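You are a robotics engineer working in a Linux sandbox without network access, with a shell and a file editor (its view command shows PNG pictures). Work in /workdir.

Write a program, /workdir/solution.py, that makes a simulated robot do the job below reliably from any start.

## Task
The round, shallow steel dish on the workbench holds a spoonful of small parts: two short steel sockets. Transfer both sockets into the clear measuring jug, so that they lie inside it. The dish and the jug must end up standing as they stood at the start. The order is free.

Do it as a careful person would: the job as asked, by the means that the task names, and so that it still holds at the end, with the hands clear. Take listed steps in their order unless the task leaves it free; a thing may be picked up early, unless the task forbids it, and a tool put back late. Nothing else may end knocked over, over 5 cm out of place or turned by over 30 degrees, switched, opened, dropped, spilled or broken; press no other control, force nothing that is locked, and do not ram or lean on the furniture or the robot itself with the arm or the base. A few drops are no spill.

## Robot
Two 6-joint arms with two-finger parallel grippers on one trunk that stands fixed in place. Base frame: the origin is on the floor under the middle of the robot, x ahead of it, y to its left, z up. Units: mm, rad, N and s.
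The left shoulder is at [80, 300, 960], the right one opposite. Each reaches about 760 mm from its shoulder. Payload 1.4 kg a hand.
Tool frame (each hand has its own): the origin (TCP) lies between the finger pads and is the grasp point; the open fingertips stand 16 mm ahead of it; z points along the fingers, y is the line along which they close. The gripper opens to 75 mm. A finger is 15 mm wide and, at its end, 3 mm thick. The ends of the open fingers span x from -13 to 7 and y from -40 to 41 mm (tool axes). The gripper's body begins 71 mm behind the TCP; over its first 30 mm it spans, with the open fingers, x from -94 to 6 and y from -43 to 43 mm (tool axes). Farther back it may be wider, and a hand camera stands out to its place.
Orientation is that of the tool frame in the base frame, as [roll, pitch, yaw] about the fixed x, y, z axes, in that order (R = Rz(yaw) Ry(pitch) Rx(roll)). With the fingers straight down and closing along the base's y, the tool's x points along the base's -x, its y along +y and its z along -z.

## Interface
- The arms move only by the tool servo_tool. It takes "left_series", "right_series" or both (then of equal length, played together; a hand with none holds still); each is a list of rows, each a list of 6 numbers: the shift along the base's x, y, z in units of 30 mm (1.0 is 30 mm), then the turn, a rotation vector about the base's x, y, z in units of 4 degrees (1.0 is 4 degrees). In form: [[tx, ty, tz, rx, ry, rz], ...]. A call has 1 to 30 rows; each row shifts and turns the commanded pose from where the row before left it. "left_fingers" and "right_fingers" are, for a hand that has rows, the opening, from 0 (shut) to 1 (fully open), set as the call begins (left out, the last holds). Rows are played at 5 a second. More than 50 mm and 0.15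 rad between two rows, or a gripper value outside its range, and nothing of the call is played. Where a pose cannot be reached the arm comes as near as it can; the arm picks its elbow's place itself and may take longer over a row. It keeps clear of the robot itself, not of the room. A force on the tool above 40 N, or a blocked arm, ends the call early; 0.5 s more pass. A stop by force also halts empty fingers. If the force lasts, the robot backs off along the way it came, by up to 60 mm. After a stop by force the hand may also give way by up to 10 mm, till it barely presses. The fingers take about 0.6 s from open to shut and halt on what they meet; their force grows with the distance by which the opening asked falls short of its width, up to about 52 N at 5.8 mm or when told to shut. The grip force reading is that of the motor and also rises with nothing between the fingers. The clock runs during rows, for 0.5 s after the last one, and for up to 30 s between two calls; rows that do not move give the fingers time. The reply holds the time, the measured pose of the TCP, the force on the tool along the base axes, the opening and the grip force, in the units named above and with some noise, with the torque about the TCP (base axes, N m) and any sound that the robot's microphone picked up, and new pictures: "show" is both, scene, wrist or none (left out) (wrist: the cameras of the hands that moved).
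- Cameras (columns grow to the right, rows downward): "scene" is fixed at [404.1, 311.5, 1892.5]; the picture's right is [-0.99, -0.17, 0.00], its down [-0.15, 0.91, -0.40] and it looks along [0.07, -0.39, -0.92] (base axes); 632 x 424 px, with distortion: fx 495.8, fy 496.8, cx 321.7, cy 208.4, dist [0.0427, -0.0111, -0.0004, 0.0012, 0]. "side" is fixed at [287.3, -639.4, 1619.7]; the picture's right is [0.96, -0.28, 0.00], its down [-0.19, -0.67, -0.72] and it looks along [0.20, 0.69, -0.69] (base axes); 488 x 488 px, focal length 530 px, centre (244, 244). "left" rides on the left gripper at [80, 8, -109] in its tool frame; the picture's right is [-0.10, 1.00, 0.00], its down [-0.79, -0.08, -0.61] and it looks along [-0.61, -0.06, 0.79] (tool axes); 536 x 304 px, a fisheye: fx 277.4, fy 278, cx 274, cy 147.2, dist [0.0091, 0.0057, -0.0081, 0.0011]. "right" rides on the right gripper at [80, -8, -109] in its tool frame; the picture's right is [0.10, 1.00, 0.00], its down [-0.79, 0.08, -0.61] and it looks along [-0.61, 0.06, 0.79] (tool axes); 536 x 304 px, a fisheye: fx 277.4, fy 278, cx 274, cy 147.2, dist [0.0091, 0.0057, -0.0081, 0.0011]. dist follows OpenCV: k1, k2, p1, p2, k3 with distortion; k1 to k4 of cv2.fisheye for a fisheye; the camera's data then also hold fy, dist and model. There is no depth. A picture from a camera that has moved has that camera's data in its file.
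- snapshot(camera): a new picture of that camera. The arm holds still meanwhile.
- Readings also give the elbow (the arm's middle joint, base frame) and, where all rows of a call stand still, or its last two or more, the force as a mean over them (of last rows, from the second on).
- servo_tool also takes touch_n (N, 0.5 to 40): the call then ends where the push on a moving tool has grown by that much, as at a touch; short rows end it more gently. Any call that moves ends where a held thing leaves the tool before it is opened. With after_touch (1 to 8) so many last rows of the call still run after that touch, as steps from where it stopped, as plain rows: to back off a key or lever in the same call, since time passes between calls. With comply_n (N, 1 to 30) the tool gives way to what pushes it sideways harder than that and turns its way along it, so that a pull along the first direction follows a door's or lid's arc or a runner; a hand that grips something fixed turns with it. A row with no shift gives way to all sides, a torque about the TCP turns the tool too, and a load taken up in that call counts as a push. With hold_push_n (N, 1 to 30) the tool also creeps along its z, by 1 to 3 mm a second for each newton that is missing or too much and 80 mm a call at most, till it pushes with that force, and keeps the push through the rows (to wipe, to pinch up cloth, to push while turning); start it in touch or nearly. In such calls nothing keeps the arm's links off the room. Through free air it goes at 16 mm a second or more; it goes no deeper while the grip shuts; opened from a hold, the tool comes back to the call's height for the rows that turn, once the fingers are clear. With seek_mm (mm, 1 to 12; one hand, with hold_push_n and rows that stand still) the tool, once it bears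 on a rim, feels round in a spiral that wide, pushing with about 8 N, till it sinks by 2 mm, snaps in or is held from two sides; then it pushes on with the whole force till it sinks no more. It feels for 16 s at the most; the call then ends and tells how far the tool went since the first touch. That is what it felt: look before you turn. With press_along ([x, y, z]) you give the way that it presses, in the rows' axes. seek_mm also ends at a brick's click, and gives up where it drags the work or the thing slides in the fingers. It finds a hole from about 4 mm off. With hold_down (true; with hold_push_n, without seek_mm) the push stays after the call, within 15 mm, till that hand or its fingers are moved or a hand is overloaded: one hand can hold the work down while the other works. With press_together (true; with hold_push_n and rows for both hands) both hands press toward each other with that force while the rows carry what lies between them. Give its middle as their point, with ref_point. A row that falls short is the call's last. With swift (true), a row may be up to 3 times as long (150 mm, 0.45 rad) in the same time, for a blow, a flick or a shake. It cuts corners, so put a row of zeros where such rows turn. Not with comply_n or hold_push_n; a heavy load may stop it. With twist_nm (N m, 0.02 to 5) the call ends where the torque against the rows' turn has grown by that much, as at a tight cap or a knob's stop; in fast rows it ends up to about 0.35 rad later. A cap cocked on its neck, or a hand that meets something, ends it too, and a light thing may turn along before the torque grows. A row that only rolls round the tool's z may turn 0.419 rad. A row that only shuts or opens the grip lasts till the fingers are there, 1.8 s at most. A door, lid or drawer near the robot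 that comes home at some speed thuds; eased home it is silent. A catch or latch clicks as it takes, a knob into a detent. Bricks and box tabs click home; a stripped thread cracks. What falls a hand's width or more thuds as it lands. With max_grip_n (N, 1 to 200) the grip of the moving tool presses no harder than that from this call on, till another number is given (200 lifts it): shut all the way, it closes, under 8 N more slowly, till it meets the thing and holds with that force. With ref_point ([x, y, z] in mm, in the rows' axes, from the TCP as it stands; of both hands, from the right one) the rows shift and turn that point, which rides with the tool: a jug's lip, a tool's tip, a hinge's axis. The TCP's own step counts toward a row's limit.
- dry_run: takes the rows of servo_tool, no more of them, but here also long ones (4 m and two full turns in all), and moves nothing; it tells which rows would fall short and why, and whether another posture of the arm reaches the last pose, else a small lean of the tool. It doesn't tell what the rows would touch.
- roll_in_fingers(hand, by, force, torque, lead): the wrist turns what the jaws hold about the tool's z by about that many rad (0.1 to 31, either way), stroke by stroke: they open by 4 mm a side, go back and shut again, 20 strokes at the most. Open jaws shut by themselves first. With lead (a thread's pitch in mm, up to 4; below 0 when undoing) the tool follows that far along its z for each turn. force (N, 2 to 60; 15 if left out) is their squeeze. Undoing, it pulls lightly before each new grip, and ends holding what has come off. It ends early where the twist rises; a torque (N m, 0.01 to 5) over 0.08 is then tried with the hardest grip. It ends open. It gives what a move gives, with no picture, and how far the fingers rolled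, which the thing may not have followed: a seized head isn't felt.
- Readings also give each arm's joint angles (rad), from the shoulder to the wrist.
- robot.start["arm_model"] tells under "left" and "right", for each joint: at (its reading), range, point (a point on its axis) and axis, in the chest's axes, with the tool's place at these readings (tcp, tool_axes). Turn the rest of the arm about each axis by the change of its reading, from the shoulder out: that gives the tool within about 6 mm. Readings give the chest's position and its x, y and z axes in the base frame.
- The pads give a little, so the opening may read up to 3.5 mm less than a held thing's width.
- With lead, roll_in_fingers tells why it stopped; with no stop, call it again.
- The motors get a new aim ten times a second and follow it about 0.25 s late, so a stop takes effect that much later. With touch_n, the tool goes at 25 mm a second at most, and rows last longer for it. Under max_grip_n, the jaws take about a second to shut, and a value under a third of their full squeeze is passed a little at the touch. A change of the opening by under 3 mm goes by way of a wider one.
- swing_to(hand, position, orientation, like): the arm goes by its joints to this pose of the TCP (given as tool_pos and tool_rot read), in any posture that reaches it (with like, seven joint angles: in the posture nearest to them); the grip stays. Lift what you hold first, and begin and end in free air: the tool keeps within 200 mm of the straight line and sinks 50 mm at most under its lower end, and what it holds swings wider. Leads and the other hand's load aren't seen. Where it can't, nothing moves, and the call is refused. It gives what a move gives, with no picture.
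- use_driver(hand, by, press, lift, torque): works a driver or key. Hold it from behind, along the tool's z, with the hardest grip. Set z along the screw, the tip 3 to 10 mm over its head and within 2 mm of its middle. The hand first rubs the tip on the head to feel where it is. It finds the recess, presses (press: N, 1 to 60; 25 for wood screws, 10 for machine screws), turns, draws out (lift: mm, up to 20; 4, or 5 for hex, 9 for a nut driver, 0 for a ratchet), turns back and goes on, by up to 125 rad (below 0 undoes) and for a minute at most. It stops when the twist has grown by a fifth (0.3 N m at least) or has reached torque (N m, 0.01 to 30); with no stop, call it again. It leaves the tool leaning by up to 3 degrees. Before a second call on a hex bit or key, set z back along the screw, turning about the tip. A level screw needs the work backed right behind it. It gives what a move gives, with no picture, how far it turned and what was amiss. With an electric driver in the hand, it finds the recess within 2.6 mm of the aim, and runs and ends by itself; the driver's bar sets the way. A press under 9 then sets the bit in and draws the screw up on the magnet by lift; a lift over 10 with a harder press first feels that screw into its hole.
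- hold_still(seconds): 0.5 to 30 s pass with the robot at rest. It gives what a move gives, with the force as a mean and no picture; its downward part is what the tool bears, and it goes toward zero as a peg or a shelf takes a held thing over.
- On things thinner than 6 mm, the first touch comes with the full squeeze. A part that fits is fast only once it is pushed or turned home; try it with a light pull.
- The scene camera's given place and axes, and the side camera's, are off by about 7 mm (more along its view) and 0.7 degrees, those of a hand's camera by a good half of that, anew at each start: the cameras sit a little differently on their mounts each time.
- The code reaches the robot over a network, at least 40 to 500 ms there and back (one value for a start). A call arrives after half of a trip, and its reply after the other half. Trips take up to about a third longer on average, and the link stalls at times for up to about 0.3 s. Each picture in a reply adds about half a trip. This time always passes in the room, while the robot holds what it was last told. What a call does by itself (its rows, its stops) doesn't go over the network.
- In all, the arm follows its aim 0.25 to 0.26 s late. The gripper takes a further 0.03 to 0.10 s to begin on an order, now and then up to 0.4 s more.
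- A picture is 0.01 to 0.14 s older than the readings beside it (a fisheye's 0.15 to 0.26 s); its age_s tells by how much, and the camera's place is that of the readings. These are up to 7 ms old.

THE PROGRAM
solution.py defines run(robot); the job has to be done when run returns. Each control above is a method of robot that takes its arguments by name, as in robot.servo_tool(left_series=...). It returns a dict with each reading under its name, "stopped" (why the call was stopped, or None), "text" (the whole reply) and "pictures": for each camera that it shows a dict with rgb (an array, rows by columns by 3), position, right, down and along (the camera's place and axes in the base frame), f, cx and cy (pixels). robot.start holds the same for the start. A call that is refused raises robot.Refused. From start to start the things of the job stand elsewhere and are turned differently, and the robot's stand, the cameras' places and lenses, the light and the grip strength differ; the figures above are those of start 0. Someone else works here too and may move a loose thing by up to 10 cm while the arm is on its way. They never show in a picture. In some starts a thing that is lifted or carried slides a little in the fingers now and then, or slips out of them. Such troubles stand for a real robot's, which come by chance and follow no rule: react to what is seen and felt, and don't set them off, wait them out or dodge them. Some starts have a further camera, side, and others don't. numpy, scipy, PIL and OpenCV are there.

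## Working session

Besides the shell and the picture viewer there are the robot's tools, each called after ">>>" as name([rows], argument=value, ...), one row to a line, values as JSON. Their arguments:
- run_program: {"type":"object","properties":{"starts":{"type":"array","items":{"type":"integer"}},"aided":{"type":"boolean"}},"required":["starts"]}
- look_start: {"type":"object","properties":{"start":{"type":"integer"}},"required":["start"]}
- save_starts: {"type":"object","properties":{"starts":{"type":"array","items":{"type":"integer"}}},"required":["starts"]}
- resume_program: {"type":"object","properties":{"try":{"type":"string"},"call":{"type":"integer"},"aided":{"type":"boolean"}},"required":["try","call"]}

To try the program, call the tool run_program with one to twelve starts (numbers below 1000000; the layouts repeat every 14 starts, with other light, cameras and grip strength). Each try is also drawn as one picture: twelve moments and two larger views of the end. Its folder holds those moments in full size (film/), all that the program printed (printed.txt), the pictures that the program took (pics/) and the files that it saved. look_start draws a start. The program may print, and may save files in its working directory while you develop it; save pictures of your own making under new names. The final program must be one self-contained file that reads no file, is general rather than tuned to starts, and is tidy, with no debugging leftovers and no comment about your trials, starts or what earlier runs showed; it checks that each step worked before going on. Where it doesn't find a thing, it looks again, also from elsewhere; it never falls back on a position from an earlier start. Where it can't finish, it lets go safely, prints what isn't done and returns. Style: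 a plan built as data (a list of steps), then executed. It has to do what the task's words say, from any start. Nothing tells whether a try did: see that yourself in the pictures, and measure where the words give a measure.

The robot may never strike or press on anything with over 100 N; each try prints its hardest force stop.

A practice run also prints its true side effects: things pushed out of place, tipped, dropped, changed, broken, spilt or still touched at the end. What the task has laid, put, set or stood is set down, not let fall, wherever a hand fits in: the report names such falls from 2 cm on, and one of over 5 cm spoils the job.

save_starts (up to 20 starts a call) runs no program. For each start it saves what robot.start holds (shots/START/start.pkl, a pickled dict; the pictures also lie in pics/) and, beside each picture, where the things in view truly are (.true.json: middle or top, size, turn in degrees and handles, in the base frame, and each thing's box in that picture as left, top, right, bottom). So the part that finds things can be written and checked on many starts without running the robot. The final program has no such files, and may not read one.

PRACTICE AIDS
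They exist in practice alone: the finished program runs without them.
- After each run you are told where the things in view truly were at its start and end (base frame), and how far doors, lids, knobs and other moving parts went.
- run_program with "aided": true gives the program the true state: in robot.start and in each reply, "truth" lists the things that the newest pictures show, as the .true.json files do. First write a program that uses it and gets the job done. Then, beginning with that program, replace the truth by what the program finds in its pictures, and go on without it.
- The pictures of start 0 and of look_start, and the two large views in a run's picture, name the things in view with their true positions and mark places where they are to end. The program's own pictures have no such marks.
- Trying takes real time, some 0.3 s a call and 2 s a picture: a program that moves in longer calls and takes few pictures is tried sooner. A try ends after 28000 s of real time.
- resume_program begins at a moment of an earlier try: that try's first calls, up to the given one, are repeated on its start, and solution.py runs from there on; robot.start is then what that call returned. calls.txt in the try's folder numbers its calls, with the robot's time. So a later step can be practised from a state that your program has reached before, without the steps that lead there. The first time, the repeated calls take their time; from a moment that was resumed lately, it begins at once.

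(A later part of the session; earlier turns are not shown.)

```bash
cd /workdir; python dev/gr.py '021_start7[346]' | cut -c1-280; grep -n "STAGED" runs/021_start74/trace.txt | tail -1; tail -n +$(grep -n "STAGED" runs/021_start74/trace.txt | tail -1 | cut -d: -f1) runs/021_start74/trace.txt | head -40 | cut -c1-250
```

```text
/workdir/runs/021_start73
[([586,195,908],0),([586,245,908],0)] S [[[575.0,194.0],1.63,0.91,0.42],[[579.5,245.0],1.25,0.95,0.28]] G[570.4 194.9 915.8] 44.0 8.1 swing 0.0 gone [[0.95,1.0],[0.96,1.0],[0.96,1.0],[0.93,1.0]] at[574.6 194.7 913.4] L28 gap 22.2 !lift staged drop
[([555,212,905],90),([586,245,908],0)] S [[[554.0,207.5],1.58,0.62,0.49],[[581.0,246.5],1.26,0.89,0.31]] G[550.4 208.7 912.8] 41.0 7.0 swing -0.0 gone [[0.52,0.71],[0.83,0.84],[0.54,0.69],[0.87,0.89]] at[555.  207.9 913.1] L28 gap 12.2 !grip no socket is between
[([554,204,905],76),([586,245,908],0)] S [[[579.5,245.5],1.32,0.91,0.32],[[555.5,202.0],1.1,0.67,0.33]] G[577.3 238.6 913.8] 57.0 7.6 swing 0.51 gone [[0.78,1.0],[0.51,0.91],[0.79,1.0],[0.47,0.9]] at[580.5 239.1 913.8] L28 gap 22.5 !lift staged drop
[([554,204,905],76),([626,238,904],80)] S [[[614.0,239.5],2.06,0.81,0.56],[[555.5,202.0],1.11,0.66,0.33]] G[609. 233.5 912.7] 55.0 7.1 swing 0.01 gone [[0.86,1.0],[0.41,0.86],[0.85,1.0],[0.23,0.63]] at[609.3 234.1 912.6] L30 gap 22.9 !lift staged drop
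[([554,204,905],76),([643,216,904],90)] S [[[632.0,215.5],1.5,0.52,0.49],[[555.5,202.0],1.19,0.7,0.35]] G[621.5 216.5 912.4] 47.0 7.6 swing 0.0 gone [[0.5,1.0],[0.19,0.47],[0.48,1.0],[0.05,0.29]] at[622.7 216.1 912.4] L34 gap 23.8 !lift a move ended early: s
[([555,204,905],76),([637,218,904],90)] S [[[626.0,215.5],1.67,0.59,0.52],[[554.0,202.0],1.16,0.62,0.37]] G[620.4 215.8 912.4] 47.0 8.7 swing 0.0 gone [[0.54,1.0],[0.15,0.41],[0.52,1.0],[0.06,0.3]] at[623.3 218.3 912.3] L34 gap 23.4
[([555,204,905],76),([624,34,894],90)] S [[[552.5,203.5],1.36,0.64,0.42]] G[550.3 211.6 912.8] 53.0 5.2 swing -0.02 gone [[0.54,0.65],[0.61,0.68]] at[554.7 210.3 914.1] L28 gap 12.3 !grip no socket is between
[([553,207,905],90),([624,34,894],90)] S [[[552.5,206.5],1.89,0.63,0.56]] G[548.7 206.3 910.8] 50.0 9.7 swing 0.5 gone [[0.44,0.62],[0.45,0.6]] at[553.5 206.6 913.5] L28 gap 12.4 !grip no socket is between
[([554,200,905],90),([624,34,894],90)] S [[[557.0,200.5],1.33,0.62,0.42]] G[559.3 209. 908.8] 52.0 5.0 swing -0.52 gone [[0.78,1.0],[0.75,1.0]] at[565.4 209.3 912.6] L28 gap 0.0 !grip no socket is between
[([556,215,905],76),([624,34,894],90)] S [[[546.5,221.5],1.04,0.45,0.38]] G[543.1 223.6 908.8] 47.0 7.2 swing -0.0 gone [[0.48,0.5],[0.43,0.48]] at[546.9 223.1 912.3] L28 gap 33.8 !grip no socket is between
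[([559,225,905],76),([624,34,894],90)] S [[[549.5,232.0],1.09,0.46,0.4]] G[546.4 226.1 908.8] 49.0 5.9 swing 0.26 gone [[0.52,0.54],[0.51,0.52]] at[551.8 227.3 912. ] L28 gap 33.3 !grip no socket is between
[([559,229,905],76),([624,34,894],90)] S [[[557.0,236.5],1.03,0.49,0.37]] G[554.9 239.9 908.8] 53.0 10.2 swing -0.51 gone [[0.42,0.64],[0.37,0.61]] at[558.4 238.4 912.9] L28 gap 27.1 !lift staged drop
[([622,199,905],90),([624,34,894],90)] S [[[612.5,207.5],1.85,0.76,0.52]] G[607.8 211.8 915.7] 59.0 13.0 swing -0.01 gone [[0.79,1.0],[0.82,1.0]] at[609.7 214.4 912.1] L30 gap 27.7 !lift staged drop
[([643,210,905],90),([624,34,894],90)] S [[[633.5,218.5],1.3,0.77,0.36]] G[621.9 219.1 915.4] 48.0 7.6 swing 0.0 gone [[0.77,1.0],[0.74,1.0]] at[622.7 219.4 912.6] L34 gap 27.7
/workdir/runs/021_start74
[([589,95,908],0),([589,145,908],0)] S [[[596.0,91.5],1.41,0.92,0.35],[[594.5,142.5],1.34,0.93,0.32]] G[590. 143.8 915.8] 48.0 10.1 swing 0.0 gone [[0.87,0.92],[0.87,1.0],[0.86,0.93],[0.86,1.0]] at[592.  143.8 916.7] L28 gap 22.4 !lift staged drop
[([589,95,908],0),([592,147,908],0)] S [[[594.5,90.0],1.39,0.86,0.36],[[599.0,144.0],1.24,0.84,0.32]] G[594.1 143.9 915.8] 49.0 9.8 swing 0.0 gone [[0.93,0.99],[0.83,1.0],[0.84,0.96],[0.89,1.0]] at[594.5 144.2 913.6] L28 gap 19.9 !lift staged drop
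[([589,95,908],0),([622,129,904],90)] S [[[627.5,127.5],2.1,0.83,0.56],[[594.5,90.0],1.38,0.86,0.36]] G[589.1 92.6 915.6] 45.0 8.5 swing -0.0 gone [[0.87,0.93],[0.87,1.0],[0.85,0.97],[0.86,1.0]] at[587.8  91.3 915. ] L32 gap 24.8 !lift staged drop
[([585,77,905],90),([622,129,904],90)] S [[[627.5,127.5],2.1,0.78,0.57],[[590.0,75.0],1.89,0.9,0.5]] G[621.9 130.3 912.3] 50.0 10.0 swing -0.0 gone [[0.81,1.0],[0.85,1.0],[0.77,1.0],[0.81,1.0]] at[622.6 130.4 913.6] L36 gap 22.8 !lift staged drop
[([585,77,905],90),([627,132,904],90)] S [[[630.5,130.5],2.11,0.78,0.58],[[590.0,75.0],1.91,0.87,0.51]] G[624.3 131.3 912.3] 48.0 10.0 swing 0.0 gone [[0.84,1.0],[0.84,1.0],[0.81,1.0],[0.83,1.0]] at[626.  130.8 914.6] L36 gap 22.8
[([585,77,905],90),([635,-194,898],180)] S [[[590.0,75.0],2.18,0.87,0.57]] G[592.7 89.8 911.9] 51.0 4.0 swing -0.78 !close_in a pose is out of gone [[0.73,1.0]]
[([585,77,905],90),([635,-194,898],180)] S [[[590.0,76.5],2.24,0.91,0.58]] G[592.2 91.1 911.9] 52.0 4.5 swing -0.77 !close_in a pose is out of gone [[0.78,1.0]]
[([585,77,905],90),([635,-194,898],180)] S [[[588.5,77.5],2.23,0.87,0.58]] G[587.6 88.2 912.6] 49.0 1.0 swing -0.02 gone [[0.91,1.0],[0.86,1.0]] at[590.3  85.7 913.9] L32 gap 17.6 !lift staged drop
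[([590,71,905],78),([635,-194,898],180)] S [[[590.0,67.5],2.06,0.87,0.55]] G[584.6 69.9 915.6] 68.0 0.0 swing -0.0 gone [[0.9,1.0],[0.93,1.0]] at[587.7  76.4 937. ] L32 gap 27.6 !lift the hand has not rise !carry a move ended early: !lift a move ended early: s !lift a move ended 
/workdir/runs/021_start76
[([618,95,908],0),([618,145,908],0)] S [[[617.5,135.0],1.22,0.95,0.26],[[620.5,82.5],0.93,0.89,0.1]] G[611.7 136.2 915.6] 49.0 10.2 swing 0.0 gone [[0.8,0.89],[0.85,0.95],[0.83,0.88],[0.86,0.93]] at[614.  135.2 914.8] L32 gap 22.8 !lift staged drop
[([618,95,908],0),([624,144,908],0)] S [[[623.5,133.5],1.11,0.87,0.25],[[617.5,84.0],0.91,0.87,0.11]] G[617.4 135.8 915.4] 49.0 10.5 swing -0.0 gone [[0.84,1.0],[0.88,1.0],[0.81,0.97],[0.91,0.99]] at[619.1 134.7 917.8] L34 gap 22.1 !lift a move ended early: s
[([618,95,908],0),([642,124,904],80)] S [[[638.5,117.0],2.02,0.8,0.55],[[617.5,87.0],0.91,0.87,0.1]] G[604.7 86.3 915.1] 44.0 6.5 swing 0.51 gone [[0.81,1.0],[0.76,0.84],[0.68,0.95],[0.74,0.77]] at[606.1  85.7 913.3] L38 gap 21.9 !lift staged drop
[([626,109,909],42),([646,125,904],86)] S [[[643.0,117.0],2.14,0.8,0.58],[[622.0,97.5],1.41,0.82,0.39]] G[610.8 98.1 914.1] 58.0 6.4 swing 0.76 gone [[0.7,1.0],[0.57,0.81],[0.63,0.94],[0.49,0.61]] at[612.3  97.1 911.9] L46 gap 12.2 !grip no socket is between
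[([640,113,905],90),([672,123,904],90)] S [[[670.0,115.5],1.85,0.71,0.54],[[638.5,103.5],1.82,0.88,0.48]] G[629.5 103. 912.6] 66.0 11.8 swing 0.51 gone [[0.5,1.0],[0.84,1.0],[0.45,1.0],[0.78,1.0]] at[633.2 101.3 912.2] L42 gap 25.3 !lift staged drop
[([643,117,905],90),([672,123,904],90)] S [[[670.0,115.5],1.89,0.72,0.54],[[641.5,109.5],1.88,0.88,0.5]] G[629.4 113.5 915.1] 68.0 6.7 swing -0.0 gone [[0.75,1.0],[0.83,1.0],[0.78,1.0],[0.79,1.0]] at[631.  111.3 914.9] L38 gap 12.3 !grip no socket is between
[([645,111,905],90),([676,120,904],90)] S [[[675.0,112.5],1.91,0.74,0.54],[[645.0,105.0],1.83,0.81,0.5]] G[635.6 103.3 912.4] 68.0 11.5 swing 0.51 !close_in a socket is no lo gone [[0.44,1.0]]
[([645,111,905],90),([676,120,904],90)] S [[[675.0,112.5],1.91,0.73,0.54],[[645.0,103.5],1.87,0.85,0.5]] G[635.5 102.3 912.4] 67.0 11.2 swing 0.51 gone [[0.45,1.0],[0.9,1.0],[0.44,1.0],[0.79,1.0]] at[641.9  99.2 911.7] L44 gap 28.3 !lift a move ended early: s
[([638,109,908],0),([676,121,904],90)] S [[[676.5,112.5],1.85,0.73,0.53],[[637.5,100.5],1.05,0.97,0.14]] G[630.5 104. 915.1] 66.0 9.5 swing -0.0 gone [[0.8,1.0],[0.97,1.0],[0.79,1.0],[0.96,1.0]] at[634.3 102.  914.1] L38 gap 22.2 !lift staged drop
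[([664,96,905],76),([676,121,904],90)] S [[[675.0,114.0],1.88,0.72,0.54],[[664.5,93.0],1.64,0.54,0.52]] G[646.7 93.2 909.9] 53.0 3.1 swing 0.76 gone [[0.69,1.0],[0.77,0.98],[0.47,0.88],[0.54,0.76]] at[650.   90.4 911. ] L54 gap 12.0 !grip no socket is between
[([672,114,905],90),([668,144,904],90)] S [[[668.5,105.0],1.97,0.81,0.54],[[667.0,136.5],1.94,0.78,0.54]] G[658.2 99.5 911.5] 37.0 1.4 swing 0.51 !close_in a socket is no lo gone [[0.4,0.94]]
[([672,114,905],90),([668,144,904],90)] S [[[670.0,105.0],1.92,0.79,0.53],[[667.0,138.0],1.89,0.78,0.53]] G[659.6 99.9 911.5] 38.0 1.9 swing 0.51 gone [[0.46,1.0],[0.8,0.93],[0.41,1.0],[0.7,1.0]] at[663.2  99.6 916.3] L50 gap 12.0 !grip no socket is between
[([671,116,905],76),([666,146,904],80)] S [[[662.0,138.0],2.26,0.78,0.61],[[666.5,112.5],1.97,0.7,0.56]] G[656.4 147. 906.2] 68.0 0.0 swing -0.76 gone [[0.64,0.42],[0.6,0.82],[0.36,0.27],[0.33,0.43]] at[663.5 140.  937.6] L52 gap 7.0 !grip no socket is between
[([615,83,905],76),([651,106,904],90)] S [[[610.5,72.5],2.22,0.97,0.56],[[652.5,101.0],1.66,0.63,0.51]] G[605.7 75.5 908.4] 44.0 8.0 swing -0.0 gone [[0.98,1.0],[0.72,1.0],[0.97,1.0],[0.68,0.87]] at[611.8  72.7 912.7] L34 gap 32.9 !grip no socket is between
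168:STAGED drop at [ 590.2   86.9 1034.1]
STAGED drop at [ 590.2   86.9 1034.1]
TROUBLE lift staged drop
lift {'short': 0.0} drift [ 6.3  9.4 -9.8]
   withdraw l 265.2 at [ 589.4   86.6 1036. ] trail [-0.9  0.9 -4. ] lean 46 q4 0.752 F [-0.2, 1.1, -1.4] gap 48.8   [([590.0, 71.0, 905.0], 78), ([635.0, -194.0, 898.0], 180)]
   withdraw l 267.1 at [ 590.6   86.6 1071.6] trail [ 1.2 -0.  -8.4] lean 52 q4 0.771 F [-0.5, 0.7, -1.6] gap 48.8   [([590.0, 71.0, 905.0], 78), ([635.0, -194.0, 898.0], 180)]
   withdraw l 270.3 at [ 368.8  176.6 1072.3] trail [ 2.5 -0.3  0.7] lean 20 q4 1.25 F [4.1, -0.7, 2.6] gap 48.8   [([590.0, 71.0, 905.0], 78), ([635.0, -194.0, 898.0], 180)]
   withdraw l 274.1 at [282.5 459.6 978.1] trail [ 1.2  0.2 -2.1] lean 6 q4 1.728 F [3.0, 1.7, 1.5] gap 48.8   [([590.0, 71.0, 905.0], 78), ([635.0, -194.0, 898.0], 180)]
withdraw {'short': 0.02} drift [ 6.3  9.4 -9.8]
survey {'dish': [0.94, 0.33], 'jug': 0.86, 'change': 0.02} drift [ 6.3  9.4 -9.8]
   dish [605. 117. 922.] jug [ 629. -166.  885.] in 1
   look_for_sockets l 279.1 at [ 371.6  198.7 1020.8] trail [-1.3  3.7  0.8] lean 20 q4 1.548 F [-2.7, 1.1, -1.1] gap 74.7   [([590.0, 71.0, 905.0], 78), ([635.0, -194.0, 898.0], 180)]
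   look_for_sockets l 281.8 at [538.2 142.1 988.9] trail [-0.5  2.8  3.9] lean 26 q4 0.805 F [-8.8, 3.3, -4.9] gap 74.7   [([590.0, 71.0, 905.0], 78), ([635.0, -194.0, 898.0], 180)]
look_for_sockets {'short': 0.01, 'score': 0.61, 'share': 0.78, 'shift': [5.67], 'socks': [[[590.0, 67.5, 894.0], 2.06, 0.87, 0.55]]} drift [ 5.3  6.1 -5.3]
   grasp [584.6  69.9 915.6] 68.0 0.0 swing -0.0
   close_in l 284.6 at [552.8  87.5 977.4] trail [0.3 3.5 1.8] lean 32 q4 0.859 F [1.1, -0.3, 1.2] gap 67.7   [([590.0, 71.0, 905.0], 78), ([635.0, -194.0, 898.0], 180)]
   close_in l 286.6 at [574.4  78.1 958.3] trail [1.7 3.  5.7] lean 32 q4 0.726 F [-7.9, 3.6, -3.3] gap 67.7   [([590.0, 71.0, 905.0], 78), ([635.0, -194.0, 898.0], 180)]
close_in {'short': 0.0, 'score': 0.64, 'share': 0.77, 'shift': [4.93, 1.89], 'gone': [[0.9, 1.0], [0.93, 1.0]]} drift [  5.7   9.2 -10.7]
   grip l 289.6 at [582.3  69.6 919.2] trail [-0.5  2.7  9.3] lean 32 q4 0.784 F [1.2, 0.1, 2.2] gap 67.7   [([590.0, 71.0, 905.0], 78), ([635.0, -194.0, 898.0], 180)]
   grip l 290.9 at [583.5  69.3 917.5] trail [-0.6  2.2  9.8] lean 32 q4 0.785 F [-1.4, 0.8, 1.8] gap 67.7   [([590.0, 71.0, 905.0], 78), ([635.0, -194.0, 898.0], 180)]
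   grip l 297.5 at [587.7  76.4 937. ] trail [ 3.6  9.3 29.3] lean 32 q4 0.757 F [-7.9, 2.7, 5.3] gap 27.6   [([592.0, 75.0, 934.0], 69), ([635.0, -194.0, 898.0], 180)]
grip {'short': 0.01} drift [  5.7   9.2 -10.7]
   lift l 300.1 at [582.8  81.4 951.4] trail [ -4.9   5.  -20.6] lean 38 q4 0.745 F [7.8, -3.3, 0.3] gap 27.0   [([586.0, 79.0, 944.0], 70), ([635.0, -194.0, 898.0], 180)]
   lift l 302.7 at [ 598.5  117.3 1046.8] trail [ -6.4   0.2 -33.2] lean 52 q4 0.738 F [-0.5, 0.3, -4.5] gap 26.9   [([604.0, 112.0, 1038.0], 59), ([635.0, -194.0, 898.0], 180)]
TROUBLE lift the hand has not risen to carrying height
lift {'short': 0.03} drift [  5.7   9.2 -10.7]
   lift l 304.1 at [ 591.4  119.2 1049.6] trail [ -7.1   1.9 -30.4] lean 52 q4 0.819 F [8.1, -3.0, 1.1] gap 26.9   [([597.0, 114.0, 1041.0], 58), ([635.0, -194.0, 898.0], 180)]
   lift l 305.6 at [ 595.4  118.2 1064.9] trail [ -9.6   1.2 -15.1] lean 52 q4 0.771 F [-6.0, 2.5, -6.4] gap 26.8   [([601.0, 113.0, 1058.0], 56), ([635.0, -194.0, 898.0], 180)]
lift {'short': 0.01} drift [  5.7   9.2 -10.7]
   carry l 311.1 at [ 604.5 -143.2 1009.5] trail [0. 0. 0.] lean 73 q4 0.796 F [0.8, -0.9, -0.7] gap 26.7 STOP stopped in row 18 (left hand): the arm was blocked (hand on something outside); the commanded pose is now the   [([618.0, -146.0, 997.0], 3
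TROUBLE carry a move ended early: stopped in row 18 (left hand): the arm was blocked (hand on something outside); the commanded pose is now the measured one
carry {'jug': 0.85, 'short': 0.02} drift [  5.7   9.2 -10.7]
   lift l 315.4 at [ 593.9 -135.7  995.3] trail [0. 0. 0.] lean 68 q4 0.78 F [1.1, -0.6, -0.8] gap 26.7 STOP stopped in row 10 (left hand): the arm was blocked (hand on something outside); the commanded pose is now the   [([606.0, -138.0, 983.0], 38)
TROUBLE lift a move ended early: stopped in row 10 (left hand): the arm was blocked (hand on something outside); the commanded pose is now the measured one
lift {'short': 0.0} drift [  5.7   9.2 -10.7]
   lift l 319.9 at [ 582.4 -127.5  996.2] trail [0. 0. 0.] lean 65 q4 0.798 F [-0.2, 0.3, -1.2] gap 26.6 STOP stopped in row 11 (left hand): the arm was blocked (hand on something outside); the commanded pose is now the   [([593.0, -130.0, 984.0], 41
TROUBLE lift a move ended early: stopped in row 11 (left hand): the arm was blocked (hand on something outside); the commanded pose is now the measured one
lift {'short': 0.01} drift [  5.7   9.2 -10.7]
   lift l 323.8 at [ 578.  -124.2 1023.7] trail [ -4.4   3.3 -56.3] lean 75 q4 0.812 F [8.6, -6.6, -0.9] gap 26.6   [([590.0, -126.0, 1010.0], 39), ([617.0, -243.0, 895.0], 79)]
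   lift l 328.0 at [ 600.5  116.6 1042.9] trail [ -4.4  -0.5 -37.1] lean 52 q4 0.777 F [4.4, -2.3, -2.0] gap 26.5   [([604.0, 113.0, 1034.0], 58), ([617.0, -243.0, 895.0], 79)]
TROUBLE lift the hand has not risen to carrying height
```

View /workdir/runs/021_start74/film.png

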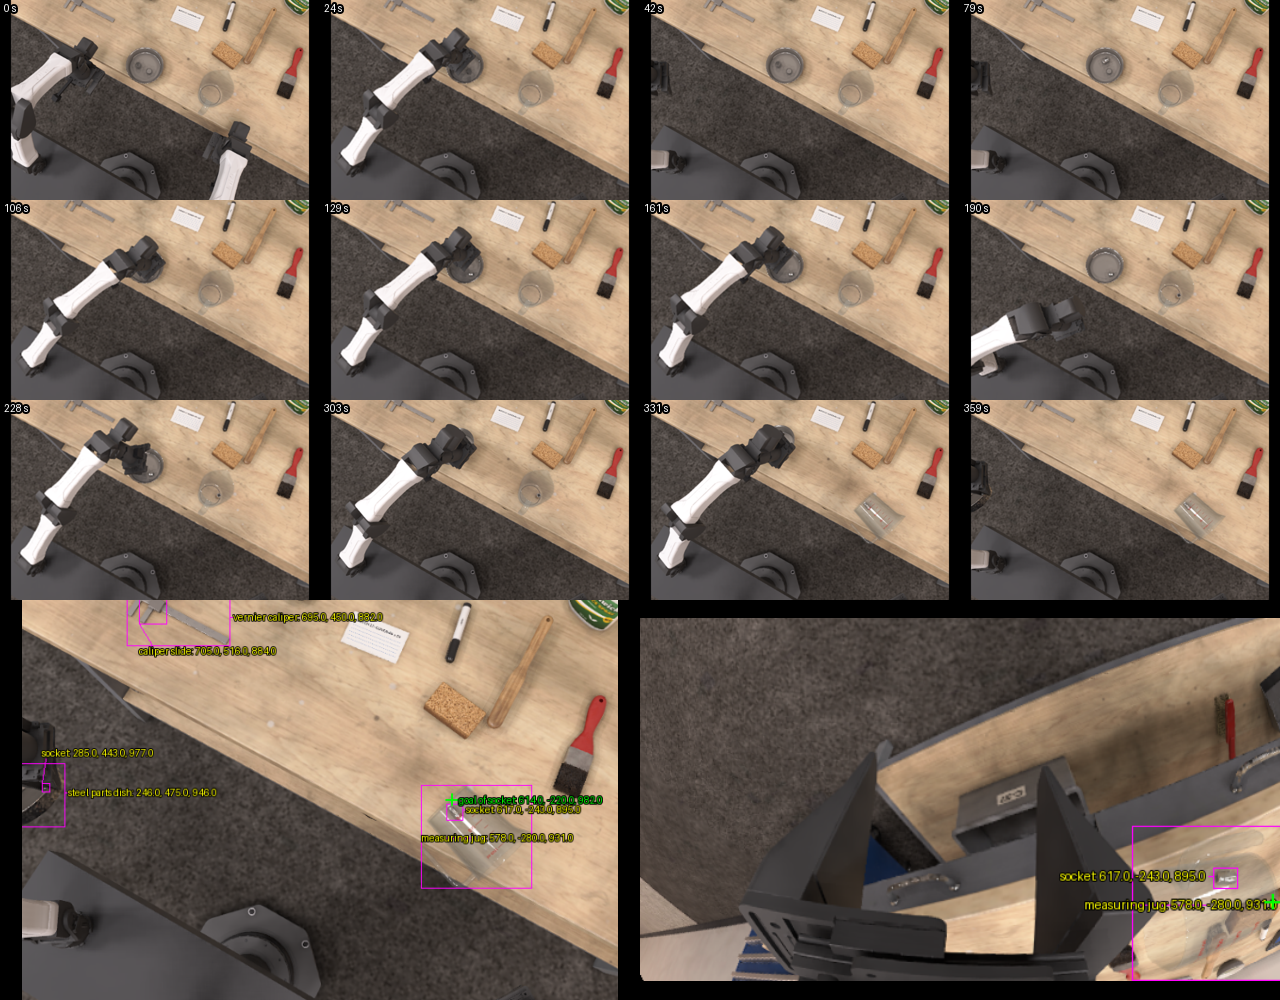

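```bash
cd /workdir; python dev/gr.py '021_start4[16]' | cut -c1-280; head -22 runs/021_start46/trace.txt | tail -16 | cut -c1-240; grep -B7 "close_in a pose" runs/021_start74/trace.txt | head -8 | cut -c1-240; grep "^close_in" runs/021_start74/trace.txt | cut -c1-60;  echo; grep -h "^   lift" runs/01[4-9]*/trace.txt runs/02[01]*/trace.txt | grep -v STOP | awk -F'trail' '{split($1,a,"at"); gsub(/[][]/," ",a[2]); split(a[2],p," "); gsub(/[][]/," ",$2); split($2,t," "); print (p[3]>1000?"high":"low"), int(t[3]/3)*3}' | sort | uniq -c | sort -k2,2 -k3,3n
```

```text
/workdir/runs/021_start41
[([671,145,908],0),([671,195,908],0)] S [[[668.5,208.5],1.61,0.57,0.51],[[673.0,154.5],1.25,0.81,0.33]] G[663.4 157.8 914.1] 42.0 5.5 swing -0.0 gone [[0.49,0.61],[0.64,0.78],[0.41,0.54],[0.62,0.67]] at[666.2 156.6 918.7] L46 gap 22.3 !lift staged drop
[([687,127,905],90),([671,195,908],0)] S [[[688.0,144.0],2.28,0.6,0.65],[[668.5,208.5],1.71,0.69,0.5]] G[659.5 202.3 911.6] 53.0 4.6 swing 0.01 gone [[0.68,0.99],[0.3,0.56],[0.63,0.97],[0.32,0.54]] at[663.1 202.6 911.1] L42 gap 20.2 !lift staged drop !lift staged drop
[([687,127,905],90),([676,191,908],0)] S [[[689.0,143.0],2.24,0.64,0.63],[[678.5,203.0],2.0,0.82,0.54]] G[668.5 201. 914.4] 53.0 8.7 swing 0.01 gone [[0.66,1.0],[0.48,0.76],[0.56,0.98],[0.38,0.68]] at[670.7 201.5 917.5] L44 gap 20.0 !lift staged drop
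[([687,127,905],90),([676,190,908],0)] S [[[689.0,143.0],2.21,0.61,0.63],[[677.0,201.5],1.97,0.84,0.53]] G[667.1 200. 914.4] 52.0 9.1 swing 0.0 gone [[0.67,0.98],[0.38,0.69],[0.58,0.98],[0.41,0.68]] at[669.6 199.5 917.6] L44 gap 20.2 !lift staged drop
[([687,127,905],90),([684,186,908],0)] S [[[689.0,143.0],2.2,0.63,0.63],[[687.5,198.5],1.81,0.74,0.52]] G[677.4 199.1 914.1] 52.0 11.7 swing 0.0 gone [[0.64,1.0],[0.58,0.85],[0.6,1.0],[0.57,0.83]] at[678.5 198.6 914.2] L46 gap 20.0
[([687,127,905],90),([660,-106,894],90)] S [[[688.0,142.5],2.38,0.66,0.66]] G[681.2 158.3 910.2] 54.0 6.3 swing -0.52 gone [[0.61,1.0],[0.43,1.0]] at[684.5 157.8 912.6] L52 gap 12.3 !grip no socket is between
[([705,134,905],90),([660,-106,894],90)] S [[[707.0,147.5],2.13,0.59,0.62]] G[700.6 157.9 907.5] 51.0 8.1 swing -0.51 gone [[0.56,0.95],[0.43,0.93]] at[702.7 154.9 909.4] L56 gap 25.3
/workdir/runs/021_start46
[([589,95,908],0),([631,122,908],0)] S [[[591.5,95.0],1.4,0.86,0.37],[[591.5,143.0],0.79,0.3,0.35]] G[588.4 145.5 912.8] 49.0 8.6 swing -0.0 gone [[0.78,0.8],[0.36,1.0],[0.76,0.94],[0.38,1.0]] at[587.6 144.8 913.4] L28 gap 0.0 !grip no socket is between
[([589,95,908],0),([631,122,908],0)] S [[[591.5,95.0],1.48,0.87,0.39],[[636.5,122.0],0.91,0.51,0.32]] G[584.2 100.1 913.4] 56.0 8.4 swing 0.5 gone [[0.99,1.0],[0.56,1.0],[0.99,0.97],[0.56,1.0]] at[587.2  97.1 914.4] L34 gap 22.1 !lift staged drop
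[([592,102,908],0),([631,122,908],0)] S [[[594.5,102.5],1.47,0.88,0.39],[[636.5,122.0],0.87,0.5,0.3]] G[588.4 103.2 915.6] 49.0 8.2 swing 0.0 gone [[0.89,1.0],[0.55,0.95],[0.94,1.0],[0.55,0.82]] at[588.8 100.8 913.8] L32 gap 25.4 !lift staged drop
[([626,94,905],76),([631,122,908],0)] S [[[624.5,98.0],2.19,0.76,0.6],[[639.5,122.0],0.96,0.51,0.34]] G[607.4 99.3 910.5] 52.0 4.5 swing 0.76 gone [[0.69,1.0],[0.74,1.0],[0.49,0.83],[0.74,1.0]] at[614.2  97.2 912.7] L50 gap 12.2 !grip no socket is between
[([633,109,905],90),([629,138,908],0)] S [[[632.0,111.5],1.91,0.8,0.53],[[635.0,135.5],1.13,0.52,0.39]] G[619.7 143.4 908.8] 50.0 2.6 swing -0.76 gone [[0.64,1.0],[0.39,0.79],[0.47,0.85],[0.29,0.58]] at[626.6 141.3 912.8] L48 gap 22.6 !lift staged drop
[([631,109,905],90),([594,144,904],90)] S [[[630.0,111.5],1.68,0.85,0.46],[[606.0,141.5],1.46,0.73,0.43]] G[594.5 141.2 915.6] 61.0 10.2 swing 0.01 gone [[0.83,1.0],[0.83,1.0],[0.86,1.0],[0.82,1.0]] at[595.9 141.4 916.9] L32 gap 22.7 !lift staged drop
[([631,109,905],90),([598,142,904],90)] S [[[631.5,110.0],1.69,0.87,0.45],[[609.0,141.5],1.52,0.75,0.44]] G[597.5 141.2 915.6] 61.0 9.2 swing 0.01 gone [[0.86,1.0],[0.82,1.0],[0.84,1.0],[0.83,1.0]] at[597.7 141.4 915.1] L32 gap 23.0
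[([631,109,905],90),([622,-143,898],180)] S [[[631.5,110.0],2.0,0.89,0.53]] G[624.8 114.3 915.1] 56.0 12.2 swing -0.0 gone [[0.88,1.0],[0.89,1.0]] at[624.8 114.2 916.4] L38 gap 12.1 !grip no socket is between
[([642,110,905],90),([622,-143,898],180)] S [[[640.5,111.5],2.01,0.77,0.56]] G[625.9 115.9 909.4] 54.0 6.6 swing 0.5 gone [[0.67,1.0],[0.61,1.0]] at[627.3 115.  912.3] L44 gap 12.2 !grip no socket is between
[([642,121,905],90),([622,-143,898],180)] S [[[642.0,123.5],2.08,0.85,0.55]] G[627.8 123.9 907.9] 54.0 6.5 swing -0.24 gone [[0.82,1.0],[0.81,1.0]] at[630.8 121.7 912.5] L40 gap 24.3 !lift staged drop
[([602,88,905],90),([622,-143,898],180)] S [[[606.0,95.0],1.93,0.75,0.54]] G[601.8 102.5 915.4] 57.0 8.6 swing -0.01 gone [[0.77,1.0],[0.82,1.0]] at[602.5 101.3 916. ] L34 gap 26.8
   dish [602. 122. 922.] jug [ 629. -163.  885.] in 0
   look_for_sockets l 12.7 at [ 370.7  198.1 1019.6] trail [-2.9  1.1 -0.4] lean 20 q4 1.595 F [-3.7, 0.5, -2.1] gap 75.1   [([589.0, 95.0, 908.0], 0), ([589.0, 145.0, 908.0], 0)]
   look_for_sockets l 15.2 at [533.9 146.4 987.1] trail [-1.6  2.6  2.1] lean 24 q4 0.799 F [-5.0, 2.2, -3.6] gap 75.1   [([589.0, 95.0, 908.0], 0), ([631.0, 122.0, 908.0], 0)]
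look_for_sockets {'short': 0.01, 'score': 0.51, 'share': 0.71, 'shift': [9.56], 'socks': [[[591.5, 95.0, 894.0], 1.4, 0.86, 0.37], [[591.5, 143.0, 894.0], 0.79, 0.3, 0.35]]} drift [-0.1  8.2 -5. ]
   grasp [588.4 145.5 912.8] 49.0 8.6 swing -0.0
   close_in l 17.1 at [552.8 154.8 969.9] trail [-2.  -0.6 -2.9] lean 28 q4 0.852 F [5.6, -2.3, 2.0] gap 49.0   [([589.0, 95.0, 908.0], 0), ([631.0, 122.0, 908.0], 0)]
   close_in l 18.9 at [576.2 148.  955.4] trail [ 0.3 -1.2  5.5] lean 28 q4 0.726 F [-8.1, 1.9, -2.0] gap 49.0   [([589.0, 95.0, 908.0], 0), ([631.0, 122.0, 908.0], 0)]
close_in {'short': 0.0, 'score': 0.61, 'share': 0.77, 'shift': [3.23, 1.9], 'gone': [[0.78, 0.8], [0.36, 1.0], [0.76, 0.94], [0.38, 1.0]]} drift [-1.4  7.8 -8.1]
   grip l 21.7 at [587.3 146.2 915.6] trail [-0.8 -0.5  8.3] lean 28 q4 0.796 F [-1.0, 0.6, 0.7] gap 49.0   [([589.0, 95.0, 908.0], 0), ([631.0, 122.0, 908.0], 0)]
   grip l 22.9 at [587.6 146.2 913.6] trail [-1.2 -0.   7.9] lean 28 q4 0.798 F [-4.2, 0.9, 1.0] gap 49.0   [([589.0, 95.0, 908.0], 0), ([631.0, 122.0, 908.0], 0)]
   grip l 24.9 at [587.6 144.8 913.4] trail [-1.2 -1.4  7.7] lean 28 q4 0.798 F [0.5, -1.6, 2.5] gap 0.0   [([589.0, 95.0, 908.0], 0), ([631.0, 122.0, 908.0], 0)]
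TROUBLE grip no socket is between the fingers
grip {'short': 0.0} drift [-1.4  7.8 -8.1]
   withdraw l 26.8 at [590.7 150.7 913.8] trail [1.9 4.5 8.1] lean 28 q4 0.799 F [-5.3, 2.8, -0.7] gap 48.7   [([589.0, 95.0, 908.0], 0), ([631.0, 122.0, 908.0], 0)]
   withdraw l 29.5 at [591.2 151.2 989.1] trail [  0.5   0.5 -10.9] lean 38 q4 0.782 F [-0.1, 0.3, -2.0] gap 48.7   [([589.0, 95.0, 908.0], 0), ([631.0, 122.0, 908.0], 0)]
   withdraw l 32.3 at [ 381.1  210.2 1019. ] trail [ 3.2 -0.7 -1. ] lean 20 q4 1.522 F [2.9, -1.3, 1.6] gap 48.7   [([589.0, 95.0, 908.0], 0), ([631.0, 122.0, 908.0], 0)]
confirm {'dish': [0.94, 0.33], 'jug': 0.86, 'change': 0.71} drift [  3.3   4.3 -11.9]
   dish [605. 117. 922.] jug [ 629. -166.  885.] in 1
   look_for_sockets l 199.2 at [ 371.3  197.4 1021.1] trail [-1.6  2.4  1.1] lean 20 q4 1.534 F [-2.0, 1.3, -2.5] gap 74.9   [([585.0, 77.0, 905.0], 90), ([635.0, -194.0, 898.0], 180)]
   look_for_sockets l 202.0 at [539.5 139.4 988.1] trail [0.9 0.1 3.1] lean 26 q4 0.773 F [-6.4, 2.0, -3.0] gap 74.9   [([585.0, 77.0, 905.0], 90), ([635.0, -194.0, 898.0], 180)]
look_for_sockets {'short': 0.01, 'score': 0.61, 'share': 0.8, 'shift': [6.1], 'socks': [[[590.0, 75.0, 894.0], 2.18, 0.87, 0.57]]} drift [ 4.6  2.9 -6. ]
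   grasp [592.7  89.8 911.9] 51.0 4.0 swing -0.78
   close_in l 206.1 at [579.3 122.2 977.9] trail [0.8 0.5 6. ] lean 40 q4 0.648 F [-8.6, 0.6, -3.5] gap 50.8   [([585.0, 77.0, 905.0], 90), ([635.0, -194.0, 898.0], 180)]
TROUBLE close_in a pose is out of the arm's reach
close_in {'short': 0.05, 'score': 0.6, 'share': 0.74, 'shift
close_in {'short': 0.01, 'score': 0.61, 'share': 0.75, 'shif
close_in {'short': 0.03, 'score': 0.62, 'share': 0.78, 'shif
close_in {'short': 0.04, 'score': 0.62, 'share': 0.77, 'shif
close_in {'short': 0.05, 'score': 0.62, 'share': 0.77, 'shif
close_in {'short': 53.39, 'score': 0.47, 'share': 0.54, 'shi
close_in {'short': 29.4, 'score': 0.49, 'share': 0.54, 'shif
close_in {'short': 0.04, 'score': 0.63, 'share': 0.84, 'shif
close_in {'short': 0.0, 'score': 0.64, 'share': 0.77, 'shift

      1 high -54
      2 high -36
      2 high -33
      1 high -30
      1 high -21
      2 high -18
     15 high -15
     45 high -12
     69 high -9
     30 high -6
      1 high -3
      1 high 0
      1 high 3
      1 low -18
      9 low -15
     53 low -12
     74 low -9
     30 low -6
     19 low -3
     12 low 0
     14 low 3
```

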